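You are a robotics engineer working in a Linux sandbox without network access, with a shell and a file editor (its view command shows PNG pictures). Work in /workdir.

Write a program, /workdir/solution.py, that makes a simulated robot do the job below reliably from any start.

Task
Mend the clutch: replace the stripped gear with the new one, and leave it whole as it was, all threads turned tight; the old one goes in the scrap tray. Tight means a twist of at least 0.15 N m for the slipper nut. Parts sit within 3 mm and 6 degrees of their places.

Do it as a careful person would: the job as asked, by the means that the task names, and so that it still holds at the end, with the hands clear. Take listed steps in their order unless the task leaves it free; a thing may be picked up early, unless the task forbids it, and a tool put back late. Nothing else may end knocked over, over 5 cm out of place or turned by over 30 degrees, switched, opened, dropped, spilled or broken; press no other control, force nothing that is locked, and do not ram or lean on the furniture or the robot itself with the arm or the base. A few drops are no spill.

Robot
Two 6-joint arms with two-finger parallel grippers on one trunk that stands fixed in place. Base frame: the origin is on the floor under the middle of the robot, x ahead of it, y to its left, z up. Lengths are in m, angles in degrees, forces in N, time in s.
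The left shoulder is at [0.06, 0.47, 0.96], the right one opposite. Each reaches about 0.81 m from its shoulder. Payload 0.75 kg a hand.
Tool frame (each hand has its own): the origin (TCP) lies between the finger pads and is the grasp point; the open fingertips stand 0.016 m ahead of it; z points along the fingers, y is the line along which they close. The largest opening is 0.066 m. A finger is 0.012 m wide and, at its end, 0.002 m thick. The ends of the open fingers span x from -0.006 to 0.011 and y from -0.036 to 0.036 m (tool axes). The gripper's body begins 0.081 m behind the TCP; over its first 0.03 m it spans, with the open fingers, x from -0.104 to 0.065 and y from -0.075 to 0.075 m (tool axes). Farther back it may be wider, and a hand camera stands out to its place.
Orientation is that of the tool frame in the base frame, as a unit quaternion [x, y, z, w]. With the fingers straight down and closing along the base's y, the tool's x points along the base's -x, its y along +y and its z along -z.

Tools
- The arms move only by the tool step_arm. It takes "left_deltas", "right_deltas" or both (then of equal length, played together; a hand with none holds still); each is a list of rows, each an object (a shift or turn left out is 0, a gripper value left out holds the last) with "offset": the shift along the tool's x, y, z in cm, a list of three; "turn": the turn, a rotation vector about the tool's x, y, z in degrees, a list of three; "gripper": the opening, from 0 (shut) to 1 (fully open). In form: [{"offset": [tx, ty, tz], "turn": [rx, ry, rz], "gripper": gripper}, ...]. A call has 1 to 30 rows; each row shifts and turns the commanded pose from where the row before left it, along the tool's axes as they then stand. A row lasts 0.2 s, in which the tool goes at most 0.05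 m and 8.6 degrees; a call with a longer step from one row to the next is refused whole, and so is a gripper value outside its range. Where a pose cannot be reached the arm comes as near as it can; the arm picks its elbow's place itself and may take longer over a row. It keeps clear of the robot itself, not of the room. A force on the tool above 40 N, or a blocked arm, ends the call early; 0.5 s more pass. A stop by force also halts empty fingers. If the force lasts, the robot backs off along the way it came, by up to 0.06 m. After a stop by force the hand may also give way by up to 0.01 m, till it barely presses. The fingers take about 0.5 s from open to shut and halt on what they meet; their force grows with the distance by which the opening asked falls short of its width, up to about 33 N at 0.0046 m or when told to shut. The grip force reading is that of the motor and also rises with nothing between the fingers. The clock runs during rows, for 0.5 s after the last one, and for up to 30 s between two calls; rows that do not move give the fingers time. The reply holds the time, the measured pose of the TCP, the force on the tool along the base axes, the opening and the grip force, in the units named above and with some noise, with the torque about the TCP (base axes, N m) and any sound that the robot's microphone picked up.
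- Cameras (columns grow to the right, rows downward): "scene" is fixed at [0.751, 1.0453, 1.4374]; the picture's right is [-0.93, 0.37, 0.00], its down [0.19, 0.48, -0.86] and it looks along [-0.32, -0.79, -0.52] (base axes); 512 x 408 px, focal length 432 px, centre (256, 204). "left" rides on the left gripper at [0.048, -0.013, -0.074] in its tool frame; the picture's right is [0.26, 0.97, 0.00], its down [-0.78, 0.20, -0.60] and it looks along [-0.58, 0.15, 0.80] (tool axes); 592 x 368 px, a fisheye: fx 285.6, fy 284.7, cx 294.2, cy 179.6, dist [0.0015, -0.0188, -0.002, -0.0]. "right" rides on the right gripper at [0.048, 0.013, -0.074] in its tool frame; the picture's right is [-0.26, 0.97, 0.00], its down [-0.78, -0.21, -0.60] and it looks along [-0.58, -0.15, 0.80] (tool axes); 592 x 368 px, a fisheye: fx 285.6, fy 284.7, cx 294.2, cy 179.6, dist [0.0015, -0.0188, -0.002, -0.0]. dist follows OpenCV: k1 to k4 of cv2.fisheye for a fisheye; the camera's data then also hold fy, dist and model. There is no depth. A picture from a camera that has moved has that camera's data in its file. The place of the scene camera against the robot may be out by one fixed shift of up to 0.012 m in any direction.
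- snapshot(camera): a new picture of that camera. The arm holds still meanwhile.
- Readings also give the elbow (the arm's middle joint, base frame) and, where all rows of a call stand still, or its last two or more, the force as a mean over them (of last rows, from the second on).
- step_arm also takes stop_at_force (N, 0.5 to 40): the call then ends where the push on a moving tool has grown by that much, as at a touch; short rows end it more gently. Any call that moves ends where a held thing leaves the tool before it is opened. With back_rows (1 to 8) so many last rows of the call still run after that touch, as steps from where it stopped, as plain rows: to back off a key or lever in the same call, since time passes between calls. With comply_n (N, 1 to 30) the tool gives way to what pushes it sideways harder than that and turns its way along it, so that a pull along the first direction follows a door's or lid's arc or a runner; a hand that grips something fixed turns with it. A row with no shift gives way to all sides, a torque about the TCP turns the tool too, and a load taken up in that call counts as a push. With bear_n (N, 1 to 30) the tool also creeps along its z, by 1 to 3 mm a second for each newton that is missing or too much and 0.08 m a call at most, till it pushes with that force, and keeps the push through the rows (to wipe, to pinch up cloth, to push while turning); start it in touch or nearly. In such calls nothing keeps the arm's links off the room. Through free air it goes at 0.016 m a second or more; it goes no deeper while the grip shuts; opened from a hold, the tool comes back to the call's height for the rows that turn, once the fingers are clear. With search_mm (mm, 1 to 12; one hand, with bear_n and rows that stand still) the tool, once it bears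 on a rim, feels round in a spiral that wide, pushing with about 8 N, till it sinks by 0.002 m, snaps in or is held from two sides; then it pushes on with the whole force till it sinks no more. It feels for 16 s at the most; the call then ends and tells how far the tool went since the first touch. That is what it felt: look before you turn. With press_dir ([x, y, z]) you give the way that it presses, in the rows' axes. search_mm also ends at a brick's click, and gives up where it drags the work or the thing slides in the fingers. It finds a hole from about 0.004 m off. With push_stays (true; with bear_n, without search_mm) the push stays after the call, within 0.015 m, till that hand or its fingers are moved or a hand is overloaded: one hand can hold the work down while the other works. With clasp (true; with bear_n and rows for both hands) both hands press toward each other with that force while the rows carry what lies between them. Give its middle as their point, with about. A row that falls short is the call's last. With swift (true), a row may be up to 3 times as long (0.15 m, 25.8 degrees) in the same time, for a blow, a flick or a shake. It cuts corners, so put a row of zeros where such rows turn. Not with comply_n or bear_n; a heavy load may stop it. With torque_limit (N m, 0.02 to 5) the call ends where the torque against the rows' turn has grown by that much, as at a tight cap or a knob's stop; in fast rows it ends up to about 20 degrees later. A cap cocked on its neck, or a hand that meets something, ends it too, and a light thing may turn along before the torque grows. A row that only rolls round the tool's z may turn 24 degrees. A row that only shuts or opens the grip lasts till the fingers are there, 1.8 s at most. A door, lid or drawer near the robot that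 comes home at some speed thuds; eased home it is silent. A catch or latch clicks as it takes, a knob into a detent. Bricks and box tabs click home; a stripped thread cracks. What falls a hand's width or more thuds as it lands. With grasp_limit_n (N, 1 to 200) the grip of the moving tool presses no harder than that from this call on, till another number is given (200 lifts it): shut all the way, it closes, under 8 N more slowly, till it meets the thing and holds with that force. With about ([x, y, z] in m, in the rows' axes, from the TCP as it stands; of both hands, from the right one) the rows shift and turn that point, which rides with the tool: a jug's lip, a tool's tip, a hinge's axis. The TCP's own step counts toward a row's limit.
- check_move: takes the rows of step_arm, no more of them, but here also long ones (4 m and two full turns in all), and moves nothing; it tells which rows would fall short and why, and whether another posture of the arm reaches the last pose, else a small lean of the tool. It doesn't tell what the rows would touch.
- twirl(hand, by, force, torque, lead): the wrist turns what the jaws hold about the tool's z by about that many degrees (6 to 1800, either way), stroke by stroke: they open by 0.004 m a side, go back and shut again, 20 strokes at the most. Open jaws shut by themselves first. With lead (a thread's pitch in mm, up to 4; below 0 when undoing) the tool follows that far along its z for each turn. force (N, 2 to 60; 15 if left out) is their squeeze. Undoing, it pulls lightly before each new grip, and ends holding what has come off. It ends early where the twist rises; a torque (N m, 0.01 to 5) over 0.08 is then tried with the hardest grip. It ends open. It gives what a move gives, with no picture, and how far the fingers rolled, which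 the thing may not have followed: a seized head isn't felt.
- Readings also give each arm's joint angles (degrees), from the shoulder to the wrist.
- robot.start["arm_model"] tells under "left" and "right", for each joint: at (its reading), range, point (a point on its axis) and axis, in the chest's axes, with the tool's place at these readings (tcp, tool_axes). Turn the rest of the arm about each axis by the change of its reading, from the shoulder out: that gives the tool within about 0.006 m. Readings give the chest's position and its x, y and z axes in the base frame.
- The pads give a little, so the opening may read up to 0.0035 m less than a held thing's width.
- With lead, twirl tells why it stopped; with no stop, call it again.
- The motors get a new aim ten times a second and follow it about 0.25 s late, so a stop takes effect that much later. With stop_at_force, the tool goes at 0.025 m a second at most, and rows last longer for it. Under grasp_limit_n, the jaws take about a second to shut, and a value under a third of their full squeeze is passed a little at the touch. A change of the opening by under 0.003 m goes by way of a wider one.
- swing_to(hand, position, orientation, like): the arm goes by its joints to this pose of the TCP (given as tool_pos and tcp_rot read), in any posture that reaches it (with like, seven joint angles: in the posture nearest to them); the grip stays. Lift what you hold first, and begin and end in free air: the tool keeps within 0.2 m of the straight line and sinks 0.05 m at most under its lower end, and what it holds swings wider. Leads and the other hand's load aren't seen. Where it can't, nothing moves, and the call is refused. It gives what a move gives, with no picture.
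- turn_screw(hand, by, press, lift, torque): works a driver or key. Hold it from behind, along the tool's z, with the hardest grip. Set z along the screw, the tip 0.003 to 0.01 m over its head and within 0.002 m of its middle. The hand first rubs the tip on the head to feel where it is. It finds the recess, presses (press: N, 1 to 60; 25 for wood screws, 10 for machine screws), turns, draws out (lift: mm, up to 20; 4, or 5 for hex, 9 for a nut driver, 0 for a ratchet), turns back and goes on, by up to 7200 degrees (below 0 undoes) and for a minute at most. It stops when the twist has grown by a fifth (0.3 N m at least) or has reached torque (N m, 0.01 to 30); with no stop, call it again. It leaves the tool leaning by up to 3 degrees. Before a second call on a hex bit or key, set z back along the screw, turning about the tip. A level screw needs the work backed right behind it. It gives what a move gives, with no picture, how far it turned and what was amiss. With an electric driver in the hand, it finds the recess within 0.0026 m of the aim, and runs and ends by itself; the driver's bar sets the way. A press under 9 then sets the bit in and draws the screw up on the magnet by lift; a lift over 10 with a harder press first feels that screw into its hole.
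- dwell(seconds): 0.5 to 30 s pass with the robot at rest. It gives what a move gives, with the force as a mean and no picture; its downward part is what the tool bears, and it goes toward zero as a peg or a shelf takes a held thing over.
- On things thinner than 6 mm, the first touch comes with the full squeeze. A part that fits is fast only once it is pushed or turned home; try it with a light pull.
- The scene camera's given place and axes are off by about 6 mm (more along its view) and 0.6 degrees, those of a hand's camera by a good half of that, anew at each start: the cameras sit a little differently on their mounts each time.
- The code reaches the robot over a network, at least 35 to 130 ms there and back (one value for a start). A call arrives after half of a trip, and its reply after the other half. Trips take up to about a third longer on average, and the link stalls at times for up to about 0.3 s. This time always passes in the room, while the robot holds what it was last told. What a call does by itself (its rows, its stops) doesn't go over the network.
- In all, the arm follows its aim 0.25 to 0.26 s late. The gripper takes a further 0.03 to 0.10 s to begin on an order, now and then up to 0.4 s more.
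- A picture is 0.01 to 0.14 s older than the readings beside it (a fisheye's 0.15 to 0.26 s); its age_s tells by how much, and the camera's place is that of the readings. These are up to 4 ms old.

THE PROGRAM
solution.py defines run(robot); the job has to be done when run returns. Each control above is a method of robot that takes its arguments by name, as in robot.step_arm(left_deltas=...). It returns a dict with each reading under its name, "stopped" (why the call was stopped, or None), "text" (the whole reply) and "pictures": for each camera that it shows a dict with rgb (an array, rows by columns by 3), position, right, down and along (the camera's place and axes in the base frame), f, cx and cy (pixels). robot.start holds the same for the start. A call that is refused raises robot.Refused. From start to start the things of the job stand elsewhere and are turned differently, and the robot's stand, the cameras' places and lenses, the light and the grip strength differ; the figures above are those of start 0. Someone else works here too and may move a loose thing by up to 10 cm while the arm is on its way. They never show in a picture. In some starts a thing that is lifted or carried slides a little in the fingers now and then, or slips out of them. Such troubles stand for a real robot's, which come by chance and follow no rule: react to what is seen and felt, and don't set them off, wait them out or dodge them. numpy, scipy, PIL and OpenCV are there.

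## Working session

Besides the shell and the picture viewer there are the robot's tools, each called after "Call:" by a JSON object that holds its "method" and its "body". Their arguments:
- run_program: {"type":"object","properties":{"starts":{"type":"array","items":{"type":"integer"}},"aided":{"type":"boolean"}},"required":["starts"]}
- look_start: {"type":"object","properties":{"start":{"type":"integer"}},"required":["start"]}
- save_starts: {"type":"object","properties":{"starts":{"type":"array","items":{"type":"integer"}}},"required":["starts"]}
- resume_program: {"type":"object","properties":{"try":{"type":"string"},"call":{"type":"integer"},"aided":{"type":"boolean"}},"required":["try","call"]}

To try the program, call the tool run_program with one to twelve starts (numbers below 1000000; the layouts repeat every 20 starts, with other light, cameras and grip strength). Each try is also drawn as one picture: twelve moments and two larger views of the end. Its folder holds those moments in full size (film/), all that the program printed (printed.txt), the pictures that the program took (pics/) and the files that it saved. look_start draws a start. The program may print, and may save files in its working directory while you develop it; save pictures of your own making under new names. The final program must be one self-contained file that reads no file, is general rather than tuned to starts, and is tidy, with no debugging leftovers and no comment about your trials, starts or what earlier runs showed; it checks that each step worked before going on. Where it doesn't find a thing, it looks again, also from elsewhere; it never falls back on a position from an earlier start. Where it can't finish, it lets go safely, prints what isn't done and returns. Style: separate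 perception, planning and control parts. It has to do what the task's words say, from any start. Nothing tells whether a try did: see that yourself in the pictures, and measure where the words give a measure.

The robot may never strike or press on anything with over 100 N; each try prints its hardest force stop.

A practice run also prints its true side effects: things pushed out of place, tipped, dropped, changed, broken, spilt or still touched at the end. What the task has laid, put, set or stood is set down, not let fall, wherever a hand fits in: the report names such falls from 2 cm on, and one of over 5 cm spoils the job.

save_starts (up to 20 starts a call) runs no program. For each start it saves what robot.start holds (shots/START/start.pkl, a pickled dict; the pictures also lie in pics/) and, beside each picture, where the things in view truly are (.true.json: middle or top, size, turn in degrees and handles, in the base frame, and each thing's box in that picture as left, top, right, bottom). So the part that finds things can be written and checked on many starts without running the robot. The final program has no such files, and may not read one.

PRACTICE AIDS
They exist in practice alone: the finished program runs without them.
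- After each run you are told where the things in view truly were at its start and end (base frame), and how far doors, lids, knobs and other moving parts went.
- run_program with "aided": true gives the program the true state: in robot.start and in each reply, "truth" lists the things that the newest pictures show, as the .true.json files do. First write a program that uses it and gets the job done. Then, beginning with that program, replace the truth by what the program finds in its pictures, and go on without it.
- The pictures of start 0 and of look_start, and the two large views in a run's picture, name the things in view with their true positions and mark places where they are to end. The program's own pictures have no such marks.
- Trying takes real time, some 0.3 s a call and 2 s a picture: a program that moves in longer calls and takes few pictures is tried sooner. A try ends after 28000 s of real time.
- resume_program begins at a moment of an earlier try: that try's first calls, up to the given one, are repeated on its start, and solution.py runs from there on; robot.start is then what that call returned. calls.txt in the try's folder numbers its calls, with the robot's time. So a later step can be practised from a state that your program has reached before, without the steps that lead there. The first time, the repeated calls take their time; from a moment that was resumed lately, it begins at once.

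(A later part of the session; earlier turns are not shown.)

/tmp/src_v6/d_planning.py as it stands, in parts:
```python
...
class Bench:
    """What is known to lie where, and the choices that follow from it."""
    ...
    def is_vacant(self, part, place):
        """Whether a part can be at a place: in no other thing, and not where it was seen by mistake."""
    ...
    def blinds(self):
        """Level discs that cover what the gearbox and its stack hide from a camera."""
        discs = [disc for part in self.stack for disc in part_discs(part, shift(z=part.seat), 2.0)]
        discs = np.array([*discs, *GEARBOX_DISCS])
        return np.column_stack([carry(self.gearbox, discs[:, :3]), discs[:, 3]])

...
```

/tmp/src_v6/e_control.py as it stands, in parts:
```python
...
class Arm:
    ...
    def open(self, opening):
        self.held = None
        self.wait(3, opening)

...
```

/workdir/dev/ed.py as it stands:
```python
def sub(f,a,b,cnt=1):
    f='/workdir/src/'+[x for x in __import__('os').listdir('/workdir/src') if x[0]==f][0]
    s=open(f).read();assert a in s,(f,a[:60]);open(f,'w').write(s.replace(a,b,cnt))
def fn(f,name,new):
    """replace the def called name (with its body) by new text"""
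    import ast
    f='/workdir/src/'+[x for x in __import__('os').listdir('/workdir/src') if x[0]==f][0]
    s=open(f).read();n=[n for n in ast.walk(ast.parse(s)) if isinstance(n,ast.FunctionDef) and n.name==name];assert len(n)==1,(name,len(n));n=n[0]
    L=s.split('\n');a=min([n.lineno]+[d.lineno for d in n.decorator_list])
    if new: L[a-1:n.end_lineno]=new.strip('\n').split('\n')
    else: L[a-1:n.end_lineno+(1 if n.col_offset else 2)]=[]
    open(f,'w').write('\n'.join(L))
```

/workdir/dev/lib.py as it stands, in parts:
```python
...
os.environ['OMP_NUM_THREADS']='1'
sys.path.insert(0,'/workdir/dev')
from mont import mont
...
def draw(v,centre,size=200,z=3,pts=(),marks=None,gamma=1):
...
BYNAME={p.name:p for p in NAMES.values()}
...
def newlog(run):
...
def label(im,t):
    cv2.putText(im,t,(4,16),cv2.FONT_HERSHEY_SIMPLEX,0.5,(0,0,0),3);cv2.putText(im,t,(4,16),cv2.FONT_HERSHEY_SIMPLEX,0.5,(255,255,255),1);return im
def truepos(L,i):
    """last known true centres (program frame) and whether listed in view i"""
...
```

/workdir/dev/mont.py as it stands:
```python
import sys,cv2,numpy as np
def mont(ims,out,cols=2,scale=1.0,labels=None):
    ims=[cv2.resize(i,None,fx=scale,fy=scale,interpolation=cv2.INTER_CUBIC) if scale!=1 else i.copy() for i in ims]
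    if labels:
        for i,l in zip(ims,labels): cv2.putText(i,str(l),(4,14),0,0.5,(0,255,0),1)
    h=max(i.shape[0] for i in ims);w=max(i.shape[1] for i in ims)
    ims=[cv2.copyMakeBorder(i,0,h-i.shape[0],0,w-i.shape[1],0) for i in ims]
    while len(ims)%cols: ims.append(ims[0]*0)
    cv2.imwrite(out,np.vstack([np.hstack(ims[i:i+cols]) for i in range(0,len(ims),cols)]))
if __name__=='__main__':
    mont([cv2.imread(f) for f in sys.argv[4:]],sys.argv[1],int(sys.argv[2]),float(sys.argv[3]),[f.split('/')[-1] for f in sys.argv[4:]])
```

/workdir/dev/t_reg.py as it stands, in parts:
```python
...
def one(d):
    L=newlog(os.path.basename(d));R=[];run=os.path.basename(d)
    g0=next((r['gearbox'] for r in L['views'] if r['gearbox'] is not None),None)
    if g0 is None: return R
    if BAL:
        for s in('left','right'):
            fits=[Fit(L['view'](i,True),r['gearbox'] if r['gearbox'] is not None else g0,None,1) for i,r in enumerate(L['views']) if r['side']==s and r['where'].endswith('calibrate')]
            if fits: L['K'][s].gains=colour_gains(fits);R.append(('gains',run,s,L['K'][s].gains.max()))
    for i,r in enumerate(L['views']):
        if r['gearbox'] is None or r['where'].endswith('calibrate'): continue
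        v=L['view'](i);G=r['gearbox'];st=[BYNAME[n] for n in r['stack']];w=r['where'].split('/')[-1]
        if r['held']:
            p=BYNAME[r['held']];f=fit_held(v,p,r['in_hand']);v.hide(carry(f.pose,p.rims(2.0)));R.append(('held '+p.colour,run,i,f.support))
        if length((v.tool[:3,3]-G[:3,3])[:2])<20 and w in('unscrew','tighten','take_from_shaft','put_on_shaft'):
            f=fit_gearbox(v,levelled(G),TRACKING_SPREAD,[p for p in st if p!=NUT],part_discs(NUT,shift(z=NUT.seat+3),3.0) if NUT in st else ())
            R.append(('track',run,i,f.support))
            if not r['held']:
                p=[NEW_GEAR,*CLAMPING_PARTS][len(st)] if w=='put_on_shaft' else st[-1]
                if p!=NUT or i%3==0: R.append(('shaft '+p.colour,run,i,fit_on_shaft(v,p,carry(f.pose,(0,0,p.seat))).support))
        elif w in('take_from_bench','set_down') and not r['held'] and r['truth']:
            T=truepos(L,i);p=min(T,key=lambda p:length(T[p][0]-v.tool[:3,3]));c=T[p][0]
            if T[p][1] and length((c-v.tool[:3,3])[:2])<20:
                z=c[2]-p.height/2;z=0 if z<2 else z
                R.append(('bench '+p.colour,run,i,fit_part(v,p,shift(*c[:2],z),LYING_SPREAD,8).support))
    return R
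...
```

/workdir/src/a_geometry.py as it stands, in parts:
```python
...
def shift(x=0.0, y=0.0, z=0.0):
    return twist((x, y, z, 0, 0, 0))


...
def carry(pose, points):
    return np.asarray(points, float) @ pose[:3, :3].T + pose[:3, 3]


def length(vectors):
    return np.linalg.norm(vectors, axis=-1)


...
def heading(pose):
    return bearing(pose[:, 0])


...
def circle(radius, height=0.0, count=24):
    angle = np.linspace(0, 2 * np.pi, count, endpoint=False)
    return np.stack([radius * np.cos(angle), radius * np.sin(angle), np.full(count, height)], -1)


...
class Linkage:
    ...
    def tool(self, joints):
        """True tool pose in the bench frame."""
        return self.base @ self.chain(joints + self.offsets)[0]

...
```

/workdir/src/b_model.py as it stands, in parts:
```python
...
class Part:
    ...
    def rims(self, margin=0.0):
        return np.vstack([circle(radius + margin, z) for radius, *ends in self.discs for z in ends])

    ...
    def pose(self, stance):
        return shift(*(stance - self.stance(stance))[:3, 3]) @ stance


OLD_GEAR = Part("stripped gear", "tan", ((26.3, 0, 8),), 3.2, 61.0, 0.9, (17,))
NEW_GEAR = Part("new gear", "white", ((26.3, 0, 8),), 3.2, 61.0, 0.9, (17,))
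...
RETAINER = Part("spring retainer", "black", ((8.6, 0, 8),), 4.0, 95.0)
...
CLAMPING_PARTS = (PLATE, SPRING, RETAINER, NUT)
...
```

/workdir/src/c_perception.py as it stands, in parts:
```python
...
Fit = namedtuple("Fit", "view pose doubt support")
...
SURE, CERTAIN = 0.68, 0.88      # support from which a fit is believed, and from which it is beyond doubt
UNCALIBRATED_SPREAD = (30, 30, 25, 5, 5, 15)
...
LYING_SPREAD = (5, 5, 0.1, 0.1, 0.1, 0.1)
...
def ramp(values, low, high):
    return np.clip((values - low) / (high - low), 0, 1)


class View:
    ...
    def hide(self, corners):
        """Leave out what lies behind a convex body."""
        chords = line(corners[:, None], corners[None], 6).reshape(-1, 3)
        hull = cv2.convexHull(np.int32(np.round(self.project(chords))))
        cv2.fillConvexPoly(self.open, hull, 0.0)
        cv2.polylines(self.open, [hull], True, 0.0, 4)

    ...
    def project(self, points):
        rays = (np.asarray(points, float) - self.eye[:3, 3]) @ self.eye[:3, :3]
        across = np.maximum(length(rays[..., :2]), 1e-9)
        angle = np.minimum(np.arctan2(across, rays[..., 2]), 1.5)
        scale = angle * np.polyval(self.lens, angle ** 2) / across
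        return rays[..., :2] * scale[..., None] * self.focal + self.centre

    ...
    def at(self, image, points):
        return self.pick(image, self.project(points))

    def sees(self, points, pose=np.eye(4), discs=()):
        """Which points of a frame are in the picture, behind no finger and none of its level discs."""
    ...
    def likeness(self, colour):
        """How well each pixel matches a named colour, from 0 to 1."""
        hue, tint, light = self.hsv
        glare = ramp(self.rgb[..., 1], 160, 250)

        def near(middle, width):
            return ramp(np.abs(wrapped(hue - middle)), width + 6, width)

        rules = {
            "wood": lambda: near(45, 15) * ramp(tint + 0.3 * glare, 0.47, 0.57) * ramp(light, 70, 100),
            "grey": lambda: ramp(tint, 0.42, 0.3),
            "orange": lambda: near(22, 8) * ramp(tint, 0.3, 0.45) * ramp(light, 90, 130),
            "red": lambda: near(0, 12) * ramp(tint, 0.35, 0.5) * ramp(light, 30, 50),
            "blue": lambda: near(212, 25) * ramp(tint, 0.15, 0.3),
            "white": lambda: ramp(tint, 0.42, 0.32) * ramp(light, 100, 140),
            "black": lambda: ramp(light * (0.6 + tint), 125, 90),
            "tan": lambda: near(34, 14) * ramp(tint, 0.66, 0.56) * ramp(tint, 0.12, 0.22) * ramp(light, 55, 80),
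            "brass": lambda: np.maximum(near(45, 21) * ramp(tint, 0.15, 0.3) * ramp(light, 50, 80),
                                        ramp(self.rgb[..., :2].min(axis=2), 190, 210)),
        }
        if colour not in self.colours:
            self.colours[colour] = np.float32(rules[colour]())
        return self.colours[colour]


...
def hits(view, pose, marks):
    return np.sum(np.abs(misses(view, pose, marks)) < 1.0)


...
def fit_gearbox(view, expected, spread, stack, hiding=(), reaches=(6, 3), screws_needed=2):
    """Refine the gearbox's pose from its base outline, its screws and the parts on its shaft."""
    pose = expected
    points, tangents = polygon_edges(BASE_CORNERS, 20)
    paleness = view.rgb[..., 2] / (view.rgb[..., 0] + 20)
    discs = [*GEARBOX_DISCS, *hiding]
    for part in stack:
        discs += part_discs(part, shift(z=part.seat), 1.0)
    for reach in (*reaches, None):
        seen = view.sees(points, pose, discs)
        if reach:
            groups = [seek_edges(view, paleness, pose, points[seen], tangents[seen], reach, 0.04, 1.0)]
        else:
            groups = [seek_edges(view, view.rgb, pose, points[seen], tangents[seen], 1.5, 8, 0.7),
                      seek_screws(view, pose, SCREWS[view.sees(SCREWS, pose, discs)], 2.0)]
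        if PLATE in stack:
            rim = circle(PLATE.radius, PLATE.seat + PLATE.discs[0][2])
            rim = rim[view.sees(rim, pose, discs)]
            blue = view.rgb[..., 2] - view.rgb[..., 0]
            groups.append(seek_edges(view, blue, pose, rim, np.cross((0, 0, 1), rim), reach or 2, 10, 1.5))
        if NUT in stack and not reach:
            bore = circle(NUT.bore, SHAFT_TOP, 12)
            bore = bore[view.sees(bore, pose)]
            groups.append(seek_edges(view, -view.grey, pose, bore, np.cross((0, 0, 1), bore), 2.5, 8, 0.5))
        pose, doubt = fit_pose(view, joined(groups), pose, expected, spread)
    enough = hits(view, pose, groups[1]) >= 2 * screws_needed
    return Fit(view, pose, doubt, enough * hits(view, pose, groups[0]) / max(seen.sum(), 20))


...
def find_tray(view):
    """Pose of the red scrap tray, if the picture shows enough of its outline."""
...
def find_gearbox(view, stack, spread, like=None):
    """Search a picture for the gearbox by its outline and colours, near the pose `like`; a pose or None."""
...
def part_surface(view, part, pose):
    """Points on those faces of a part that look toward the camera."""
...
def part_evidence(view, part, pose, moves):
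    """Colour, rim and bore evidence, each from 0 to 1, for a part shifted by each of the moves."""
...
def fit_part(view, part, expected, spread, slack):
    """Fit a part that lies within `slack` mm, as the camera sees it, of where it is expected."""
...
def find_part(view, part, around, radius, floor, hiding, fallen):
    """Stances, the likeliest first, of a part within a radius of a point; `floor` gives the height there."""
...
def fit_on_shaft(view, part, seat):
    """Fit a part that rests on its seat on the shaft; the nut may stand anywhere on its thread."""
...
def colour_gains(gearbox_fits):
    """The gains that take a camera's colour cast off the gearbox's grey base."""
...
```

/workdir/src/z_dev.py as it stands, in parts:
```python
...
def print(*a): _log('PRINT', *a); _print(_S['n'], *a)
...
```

```bash
cd /workdir/dev; cat > /tmp/e3.py <<'EOF'
import sys; sys.path.insert(0,'/workdir/dev')
from ed import *
sub('c','''    enough = hits(view, pose, groups[1]) >= 2 * screws_needed
    return Fit(view, pose, doubt, enough * hits(view, pose, groups[0]) / max(seen.sum(), 20))
''','''    screws = hits(view, pose, groups[1]) / 2
    support = hits(view, pose, groups[0]) / max(seen.sum(), 20 - 3 * screws_needed)
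    return Fit(view, pose, doubt, support * (screws >= screws_needed))
''')
EOF
python /tmp/e3.py; sed -i "s/w=r\['where'\].split/w=r['where'].replace('\/confirm','').split/" t_reg.py; python t_reg.py /tmp/reg1.pkl b 2>&1 | grep -E "bench|track"
cat > /tmp/a.py <<'EOF'
import sys;sys.path.insert(0,'/workdir/dev')
from lib import *
R=pickle.load(open('/tmp/reg1.pkl','rb'));ims=[];seen=set()
for k,run,i,s in sorted([r for r in R if r[0][:5] in('shaft','bench')],key=lambda r:r[3]):
    if (k,run) in seen: continue
    seen.add((k,run))
    L=newlog(run);g0=next(r['gearbox'] for r in L['views'] if r['gearbox'] is not None);sd=L['views'][i]['side']
    L['K'][sd].gains=colour_gains([Fit(L['view'](j,True),r['gearbox'] if r['gearbox'] is not None else g0,None,1) for j,r in enumerate(L['views']) if r['side']==sd and r['where'].endswith('calibrate')])
    v=L['view'](i);p=[p for p in BYNAME.values() if p.colour==k[6:]][0]
    if k[0]=='s': f=fit_on_shaft(v,p,carry(L['views'][i+1]['gearbox'],(0,0,p.seat)))
    else:
        c=truepos(L,i)[p][0];z=c[2]-p.height/2;f=fit_part(v,p,shift(*c[:2],0 if z<2 else z),LYING_SPREAD,8)
    pts=carry(f.pose,part_surface(v,p,f.pose))
    print(k,run,i,'%.2f'%f.support,part_evidence(v,p,f.pose,np.zeros((1,3)))[0],*[np.percentile(v.at(h,pts),[20,50,80]).round(2 if n==1 else 0) for n,h in enumerate(v.hsv)])
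    ims.append(label(draw(v,v.project(f.pose[:3,3]),120,2),'%s %d'%(run[9:],i)))
    if len(ims)==10: break
mont(ims,'/tmp/m.png',5,1)
EOF
python /tmp/a.py
```

```text
bench black 85 med 0.95 p5 0.86 0.77:148/30 0.82:148/60 0.84:88/30 0.86:88/59
bench blue 90 med 0.92 p5 0.90 0.89:73/49 0.90:75/32 0.90:75/40 0.90:67/42
bench brass 88 med 0.93 p5 0.88 0.86:215/56 0.87:86/24 0.87:215/25 0.88:75/23
bench red 85 med 0.92 p5 0.89 0.87:229/35 0.88:229/57 0.88:75/43 0.89:86/30
bench tan 203 med 0.88 p5 0.83 0.79:229/48 0.80:103/48 0.81:221/37 0.81:229/41
bench white 117 med 0.93 p5 0.87 0.85:67/12 0.85:97/18 0.86:229/15 0.86:92/44
track 1401 med 0.97 p5 0.92 0.78:229/70 0.79:229/73 0.79:229/77 0.83:229/69
shaft black 023_start148 62 0.73 [0.5  0.86 0.91] [14. 17. 23.] [0.18 0.2  0.22] [109. 140. 153.]
shaft brass 027_start215 15 0.76 [1.   0.48 0.92] [33. 35. 35.] [0.74 0.74 0.76] [210. 229. 253.]
bench black 023_start148 30 0.77 [0.58 0.92 0.85] [17. 19. 20.] [0.25 0.27 0.37] [ 79. 111. 141.]
shaft black 027_start221 26 0.77 [0.59 0.86 0.92] [14. 17. 23.] [0.16 0.17 0.24] [ 95. 137. 147.]
shaft black 021_start88 28 0.78 [0.58 0.87 0.94] [13. 16. 21.] [0.16 0.18 0.25] [ 88. 133. 152.]
shaft brass 020_start75 57 0.78 [1.   0.5  0.94] [32. 35. 36.] [0.72 0.73 0.74] [197. 214. 223.]
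shaft tan 023_start129 36 0.78 [0.97 0.84 0.58] [30. 31. 33.] [0.43 0.44 0.5 ] [134. 155. 175.]
shaft brass 027_start206 21 0.78 [1.   0.5  0.94] [34. 34. 35.] [0.75 0.76 0.77] [155. 163. 176.]
shaft blue 020_start75 42 0.78 [0.91 0.73 0.71] [208. 211. 214.] [0.44 0.51 0.59] [181. 235. 254.]
shaft brass 021_start86 57 0.78 [1.   0.53 0.91] [32. 35. 36.] [0.76 0.77 0.78] [135. 146. 152.]
```

View /tmp/m.png

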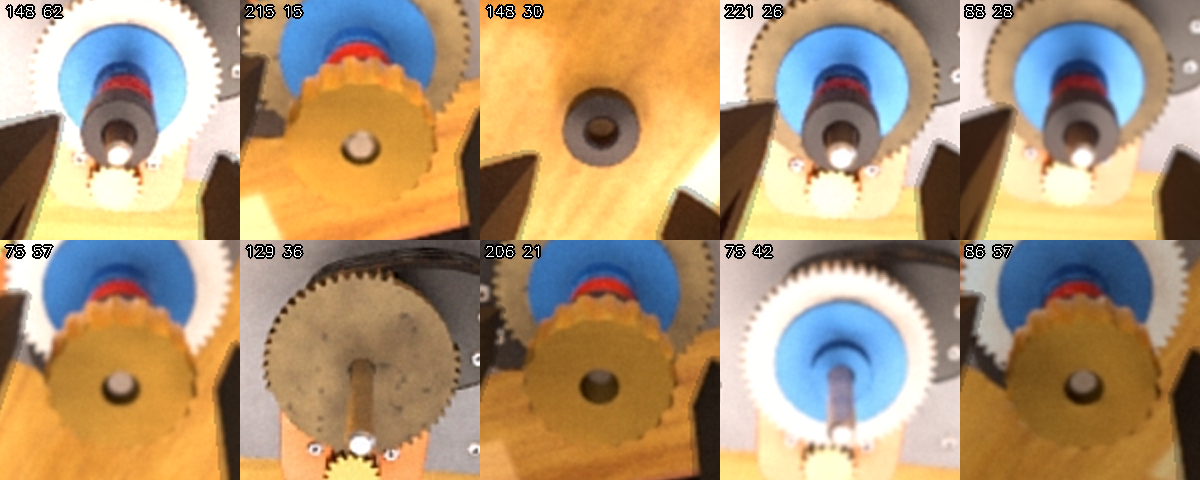

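```bash
cd /workdir/dev; cat > t_reg2.py <<'EOF'
"""wide searches on logged views: found / missed / false; argv: out.pkl"""
from lib import *
from multiprocessing import Pool
def one(d):
    L=newlog(os.path.basename(d));R=[];run=os.path.basename(d)
    g0=next((r['gearbox'] for r in L['views'] if r['gearbox'] is not None),None)
    if g0 is None: return R
    for s in('left','right'):
        fits=[Fit(L['view'](i,True),r['gearbox'] if r['gearbox'] is not None else g0,None,1) for i,r in enumerate(L['views']) if r['side']==s and r['where'].endswith('calibrate')]
        if fits and len(sys.argv)>2: L['K'][s].gains=colour_gains(fits)
    for i,r in enumerate(L['views']):
        if r['gearbox'] is None or r['where'].split('/')[-1] not in('search','set_down'): continue
        v=L['view'](i);b=Bench(r['gearbox'],v.linkage,v.linkage);b.tray=r['tray'];b.stack=[BYNAME[n] for n in r['stack']]
        if r['held']: v.hide(carry(v.tool@r['in_hand'],BYNAME[r['held']].rims(3.0)))
        T=truepos(L,i)
        t=find_tray(v)
        if t is not None and r['tray'] is not None: R.append(('tray','ok' if length((t-r['tray'])[:2,3])<12 else 'false',run,i))
        R.append(('wood',float((v.likeness('wood')*v.open).mean()),run,i))
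        for p,(c,_) in T.items():
            if p not in(RETAINER,NEW_GEAR,OLD_GEAR): continue
            F=[s for s in find_part(v,p,v.eye[:2,3],280,b.floor,b.blinds(),False) if b.is_vacant(p,s[:3,3])]
            vis=c[2]<20 and v.sees(circle(p.radius+2)+c,discs=b.blinds()).all() and length((c-v.eye[:3,3])[:2])<200
            if F: R.append((p.colour,'ok' if length((F[0][:3,3]-c)[:2])<10 else 'false',run,i))
            elif vis: R.append((p.colour,'miss',run,i))
    return R
if __name__=='__main__':
    from collections import Counter
    D=[d for d in sorted(glob.glob('/workdir/runs/02[37]_*'))+['/workdir/runs/020_start75','/workdir/runs/021_start88'] if os.path.exists(d+'/log.pkl')]
    R=sum(Pool(2).map(one,D,1),[]);pickle.dump(R,open(sys.argv[1],'wb'))
    print(sorted(Counter(r[:2] for r in R if r[0]!='wood').items()))
    print(' '.join('%s:%.2f'%(n[9:],np.mean([r[1] for r in R if r[0]=='wood' and r[2]==n])) for n in sorted({r[2] for r in R})))
    print([(r[0],r[2][9:],r[3]) for r in R if r[1]=='miss'][:25])
EOF
time python t_reg2.py /tmp/f0.pkl 2>&1 | tail -3;  python t_reg2.py /tmp/f1.pkl b 2>&1 | tail -3
cat > /tmp/e4.py <<'EOF'
import sys; sys.path.insert(0,'/workdir/dev')
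from ed import *
sub('c','''        glare = ramp(self.rgb[..., 1], 160, 250)
''','''        glare = ramp(self.rgb[..., 1], 160, 250)
        lighting = np.maximum(cv2.blur(self.grey, (81, 81)) / 140, 1)
''')
sub('c','ramp(light * (0.6 + tint), 125, 90)','ramp(light / lighting * (0.6 + tint), 125, 90)')
sub('c','''        hue, tint, light = self.hsv
''','''        if colour in self.colours:
            return self.colours[colour]
        hue, tint, light = self.hsv
''')
sub('c','''        if colour not in self.colours:
            self.colours[colour] = np''','''        self.colours[colour] = np''')
EOF
python /tmp/e4.py; python t_reg2.py /tmp/f2.pkl b 2>&1 | tail -3; python t_reg.py /tmp/reg1.pkl b 2>&1 | grep black
```

```text
[(('black', 'false'), 10), (('black', 'ok'), 43), (('tan', 'false'), 47), (('tan', 'miss'), 10), (('tan', 'ok'), 6), (('tray', 'false'), 12), (('tray', 'ok'), 163), (('white', 'false'), 1), (('white', 'ok'), 145)]
75:0.25 88:0.24 110:0.27 129:0.30 135:0.32 139:0.31 148:0.27 161:0.28 81:0.32 99:0.28 206:0.24 212:0.21 213:0.28 214:0.31 215:0.29 216:0.33 217:0.29 218:0.24 219:0.31 221:0.30 226:0.25 229:0.29
[('tan', '212', 61), ('tan', '212', 77), ('tan', '212', 89), ('tan', '212', 101), ('tan', '212', 113), ('tan', '212', 124), ('tan', '212', 125), ('tan', '212', 137), ('tan', '212', 149), ('tan', '212', 161)]
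[(('black', 'false'), 8), (('black', 'miss'), 1), (('black', 'ok'), 40), (('tan', 'false'), 17), (('tan', 'ok'), 36), (('tray', 'false'), 13), (('tray', 'ok'), 164), (('white', 'false'), 1), (('white', 'miss'), 2), (('white', 'ok'), 142)]
75:0.27 88:0.25 110:0.26 129:0.30 135:0.32 139:0.31 148:0.28 161:0.28 81:0.31 99:0.28 206:0.24 212:0.27 213:0.27 214:0.30 215:0.29 216:0.32 217:0.29 218:0.24 219:0.31 221:0.29 226:0.25 229:0.29
[('black', '148', 35), ('white', '99', 8), ('white', '99', 10)]
Still running in the background as job /tmp/bash_jobs.1000/b450b2d0dcd2 (pid 9684).
real	4m11.911s
user	8m4.441s
sys	0m2.829s
```

```bash
tail -6 /tmp/bash_jobs.1000/b450b2d0dcd2/stdout | grep -v '^75'; cd /workdir/dev; python - <<'EOF'
import pickle
R=pickle.load(open('/tmp/f2.pkl','rb'))
print([(r[0],r[2][9:],r[3]) for r in R if r[1]=='false'])
EOF
cat > /tmp/a.py <<'EOF'
import sys;sys.path.insert(0,'/workdir/dev')
from lib import *
# first detection, before any balancing, under stronger casts
for run in ('027_start212','027_start219','020_start75'):
  L=newlog(run);g0=next(r['gearbox'] for r in L['views'] if r['gearbox'] is not None)
  for g in ([(1,1,1),(1,.95,.9),(1,.9,.82)] if '212' in run else [(1,.85,.75),(1,.95,.7),(1,.8,.9)] if '219' in run else [(1,1,1),(.9,1,1),(.85,.93,1)]):
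    out=[]
    for i,r in enumerate(L['views'][:10]):
        if r['gearbox'] is not None or r['side']!='left': continue
        L['K']['left'].gains=np.array(g);v=L['view'](i)
        f=find_gearbox(v,[OLD_GEAR,*CLAMPING_PARTS],UNCALIBRATED_SPREAD,like=g0 if 'calib' in r['where'] else None)
        out.append('-' if f is None else '%.2f'%fit_gearbox(v,f,3*np.array(UNCALIBRATED_SPREAD),[OLD_GEAR,*CLAMPING_PARTS],reaches=(3,)).support)
    print(run,g,*out)
EOF
python /tmp/a.py
```

```text
[(('black', 'false'), 7), (('black', 'ok'), 43), (('tan', 'false'), 17), (('tan', 'ok'), 36), (('tray', 'false'), 13), (('tray', 'ok'), 164), (('white', 'miss'), 2), (('white', 'ok'), 145)]
[('white', '99', 8), ('white', '99', 10)]
bench black 85 med 0.95 p5 0.89 0.85:148/30 0.86:148/60 0.88:67/29 0.89:214/46
held black 85 med 0.94 p5 0.88 0.85:86/26 0.85:96/28 0.87:82/26 0.88:221/62
shaft black 85 med 0.89 p5 0.86 0.85:213/28 0.85:215/26 0.86:88/28 0.86:118/60
[('tray', '110', 34), ('tray', '139', 7), ('tray', '139', 25), ('tan', '148', 10), ('tan', '148', 11), ('tan', '148', 32), ('tan', '148', 35), ('tan', '161', 29), ('tray', '81', 7), ('tray', '81', 23), ('tray', '99', 7), ('tray', '99', 31), ('tan', '99', 47), ('tan', '212', 23), ('black', '212', 23), ('tan', '212', 25), ('black', '212', 57), ('tan', '212', 59), ('black', '212', 76), ('black', '212', 100), ('black', '212', 124), ('tan', '212', 138), ('black', '212', 148), ('black', '212', 160), ('tan', '215', 9), ('tray', '217', 29), ('tan', '217', 38), ('tray', '219', 7), ('tray', '219', 26), ('tan', '219', 48), ('tray', '221', 36), ('tan', '75', 8), ('tan', '75', 9), ('tray', '75', 10), ('tan', '75', 31), ('tray', '75', 34), ('tan', '88', 35)]
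027_start212 (1, 1, 1) 0.00 1.00 - - 1.00 0.94 1.00 0.90 - 0.99
027_start212 (1, 0.95, 0.9) - - - - - - - - - -
027_start212 (1, 0.9, 0.82) - - - - - - - - - -
027_start219 (1, 0.85, 0.75) - - - - - - -
027_start219 (1, 0.95, 0.7) - - - - - - -
027_start219 (1, 0.8, 0.9) - 0.91 - 0.89 - 0.96 -
020_start75 (1, 1, 1) 0.00 0.98 0.91 0.92 0.95 0.95 0.94
020_start75 (0.9, 1, 1) 0.00 0.98 0.91 0.89 0.95 0.95 0.95
020_start75 (0.85, 0.93, 1) - 0.98 0.91 0.90 0.95 0.95 0.93
```

```bash
cd /workdir/dev; cat > t_first.py <<'EOF'
from lib import *
from multiprocessing import Pool
def one(a):
    run,g=a
    L=newlog(run);g0=next(r['gearbox'] for r in L['views'] if r['gearbox'] is not None);out=''
    for i,r in enumerate(L['views'][:7]):
        if r['gearbox'] is not None or r['side']!='left': continue
        L['K']['left'].gains=np.array(g);r.pop('gains',0);v=L['view'](i)
        f=find_gearbox(v,[OLD_GEAR,*CLAMPING_PARTS],UNCALIBRATED_SPREAD,like=g0 if 'calib' in r['where'] else None)
        out+='-' if f is None else 'X' if length((f-g0)[:3,3])>70 or abs(heading(f))>20 else '#' if fit_gearbox(v,f,3*np.array(UNCALIBRATED_SPREAD),[OLD_GEAR,*CLAMPING_PARTS],reaches=(3,)).support>SURE else 'o'
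    return '%s%s:%s'%(run[9:],'' if g==(1,1,1) else g,out)
J=[('027_start212',g) for g in[(1,1,1),(1,.95,.9),(1,.9,.82)]]+[('027_start219',g) for g in [(1,.85,.75),(1,.95,.7),(1,.8,.9)]]+[('020_start75',g) for g in [(1,1,1),(.85,.93,1)]]
J+=[(r,(1,1,1)) for r in '021_start88 021_start67 021_start73 021_start82 023_start148 023_start99 027_start221 022_start101'.split()]
print(*Pool(2).map(one,J,1),sep='  ')
EOF
time python t_first.py
python - <<'EOF'
import sys; sys.path.insert(0,'/workdir/dev')
from ed import *
sub('c','"grey": lambda: ramp(tint, 0.42, 0.3),','"grey": lambda: ramp(tint + 0.15 * glare, 0.57, 0.45),')
EOF
python t_first.py
```

```text
212:o#--###  212(1, 0.95, 0.9):-------  212(1, 0.9, 0.82):-------  219(1, 0.85, 0.75):-------  219(1, 0.95, 0.7):-------  219(1, 0.8, 0.9):-#-#-#-  75:o######  75(0.85, 0.93, 1):-######  88:o######  67:o######  73:o######  82:#######  148:######-  99:o######  221:o#-####  101:o######
212:o######  212(1, 0.95, 0.9):o######  212(1, 0.9, 0.82):o####o#  219(1, 0.85, 0.75):o######  219(1, 0.95, 0.7):o######  219(1, 0.8, 0.9):-#-#-#-  75:o######  75(0.85, 0.93, 1):--####o  88:o######  67:-######  73:o######  82:#######  148:######o  99:-######  221:-######  101:o######
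real	0m27.348s
user	0m50.834s
sys	0m0.741s
```

```bash
cd /workdir/dev; sed -i "s/,(1,.8,.9)\]/]/; s/022_start101'/022_start101 022_start94 022_start96 022_start98 022_start103 022_start111 022_start117 027_start213 027_start218 021_start80 021_start86 020_start45 020_start50'/" t_first.py
prev='ramp(tint + 0.15 * glare, 0.57, 0.45)'
for e in 'ramp(tint, 0.42, 0.3)' 'ramp(tint + 0.3 * glare, 0.57, 0.45)' 'ramp(tint, 0.5, 0.38)' 'ramp((1 - tint) / np.clip(1 - np.percentile(tint, 85), 0.2, 0.3), 1.9, 2.3)'; do python - "$prev" "$e" <<'EOF'
import sys; sys.path.insert(0,'/workdir/dev')
from ed import *
sub('c','"grey": lambda: '+sys.argv[1],'"grey": lambda: '+sys.argv[2])
EOF
prev="$e"; echo "$e"; python t_first.py | sed -E 's/  [0-9]+:[o#]######//g'; done
```

```text
ramp(tint, 0.42, 0.3)
212:o#--###  212(1, 0.95, 0.9):-------  212(1, 0.9, 0.82):-------  219(1, 0.85, 0.75):-------  219(1, 0.95, 0.7):-------  75(0.85, 0.93, 1):-######  148:######-  221:o#-####  98:o#####-  111:######-  86:o#####o  45:######-
ramp(tint + 0.3 * glare, 0.57, 0.45)
212:o######  212(1, 0.95, 0.9):o######  212(1, 0.9, 0.82):o####o#  219(1, 0.85, 0.75):o######  219(1, 0.95, 0.7):o######  75(0.85, 0.93, 1):--####o  88:o#####-  67:-######  148:######-  99:-######  221:-######  98:o#####-  86:o#####o  45:######-
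ramp(tint, 0.5, 0.38)
212:o######  212(1, 0.95, 0.9):o#--###  212(1, 0.9, 0.82):-#-----  219(1, 0.85, 0.75):o######  219(1, 0.95, 0.7):o######  75(0.85, 0.93, 1):--#####  67:-######  99:-######  221:-#-####  94:##-####  86:o#####o  45:######-
ramp((1 - tint) / np.clip(1 - np.percentile(tint, 85), 0.2, 0.3), 1.9, 2.3)
212:o######  212(1, 0.95, 0.9):o####o#  212(1, 0.9, 0.82):o####o-  219(1, 0.85, 0.75):o######  219(1, 0.95, 0.7):o######  75(0.85, 0.93, 1):-######  148:######-  221:o#-####  94:##-####  98:o#####-  111:######-  86:o#####o  45:######-
```

```bash
cd /workdir; grep -n '"grey": lambda' src/c_perception.py; python - <<'EOF'
import sys; sys.path.insert(0,'/workdir/dev')
from ed import *
sub('c','''"grey": lambda: ramp((1 - tint) / np.clip(1 - np.percentile(tint, 85), 0.2, 0.3), 1.9, 2.3),''','''"grey": lambda: ramp((1 - tint) / (1 - wood_tint()), 1.9, 2.3),''')
sub('c','''        rules = {
''','''        def wood_tint():
            return np.clip(np.percentile(tint, 85), 0.7, 0.8)

        rules = {
''')
EOF
sed -n '/def likeness/,/^def part_discs/p' src/c_perception.py; ./build.sh dev; diff -rq src /tmp/src_v6
```

```text
105:            "grey": lambda: ramp((1 - tint) / np.clip(1 - np.percentile(tint, 85), 0.2, 0.3), 1.9, 2.3),
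    def likeness(self, colour):
        """How well each pixel matches a named colour, from 0 to 1."""
        if colour in self.colours:
            return self.colours[colour]
        hue, tint, light = self.hsv
        glare = ramp(self.rgb[..., 1], 160, 250)
        lighting = np.maximum(cv2.blur(self.grey, (81, 81)) / 140, 1)

        def near(middle, width):
            return ramp(np.abs(wrapped(hue - middle)), width + 6, width)

        def wood_tint():
            return np.clip(np.percentile(tint, 85), 0.7, 0.8)

        rules = {
            "wood": lambda: near(45, 15) * ramp(tint + 0.3 * glare, 0.47, 0.57) * ramp(light, 70, 100),
            "grey": lambda: ramp((1 - tint) / (1 - wood_tint()), 1.9, 2.3),
            "orange": lambda: near(22, 8) * ramp(tint, 0.3, 0.45) * ramp(light, 90, 130),
            "red": lambda: near(0, 12) * ramp(tint, 0.35, 0.5) * ramp(light, 30, 50),
            "blue": lambda: near(212, 25) * ramp(tint, 0.15, 0.3),
            "white": lambda: ramp(tint, 0.42, 0.32) * ramp(light, 100, 140),
            "black": lambda: ramp(light / lighting * (0.6 + tint), 125, 90),
            "tan": lambda: near(34, 14) * ramp(tint, 0.66, 0.56) * ramp(tint, 0.12, 0.22) * ramp(light, 55, 80),
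            "brass": lambda: np.maximum(near(45, 21) * ramp(tint, 0.15, 0.3) * ramp(light, 50, 80),
                                        ramp(self.rgb[..., :2].min(axis=2), 190, 210)),
        }
        self.colours[colour] = np.float32(rules[colour]())
        return self.colours[colour]


def part_discs(part, pose, margin=0.0):
Files src/a_geometry.py and /tmp/src_v6/a_geometry.py differ
Files src/b_model.py and /tmp/src_v6/b_model.py differ
Files src/c_perception.py and /tmp/src_v6/c_perception.py differ
Files src/f_task.py and /tmp/src_v6/f_task.py differ
Files src/z_dev.py and /tmp/src_v6/z_dev.py differ
```

```bash
cd /workdir/dev; cat > t_starts.py <<'EOF'
"""colour cast and sharpness of the hand cameras in saved starts"""
from lib import *
R=[]
for d in sorted(glob.glob('/workdir/shots/[3-9]??')):
    st=pickle.load(open(d+'/start.pkl','rb'));row=[os.path.basename(d)]
    for s in('left','right'):
        rgb=cv2.blur(np.float32(st['pictures'][s]['rgb']),(3,3));h,t,l=cv2.split(cv2.cvtColor(rgb,cv2.COLOR_RGB2HSV))
        c=rgb[(h>24)&(h<60)&(t>.55)&(l>130)&(l<235)]
        row+=list(np.median(c[:,1:]/c[:,:1],axis=0)) if len(c)>500 else [9,9]
    R.append(row)
R.sort(key=lambda r:r[1]);print(' '.join('%s:%.2f/%.2f|%.2f'%tuple(r[:4]) for r in R))
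EOF
python t_starts.py
```

```text
310:0.64/0.28|0.71 305:0.66/0.28|0.70 303:0.68/0.30|0.70 307:0.68/0.30|0.60 309:0.68/0.29|0.61 313:0.68/0.30|0.70 317:0.69/0.30|0.67 318:0.69/0.31|0.67 316:0.69/0.30|0.71 300:0.70/0.30|0.70 306:0.70/0.30|0.65 312:0.71/0.31|0.71 304:0.71/0.34|0.60 308:0.72/0.33|0.66 301:0.73/0.34|0.74 314:0.73/0.35|0.60 315:0.73/0.32|0.73 302:0.73/0.37|0.65 319:0.74/0.35|0.68 311:0.75/0.36|0.70
```

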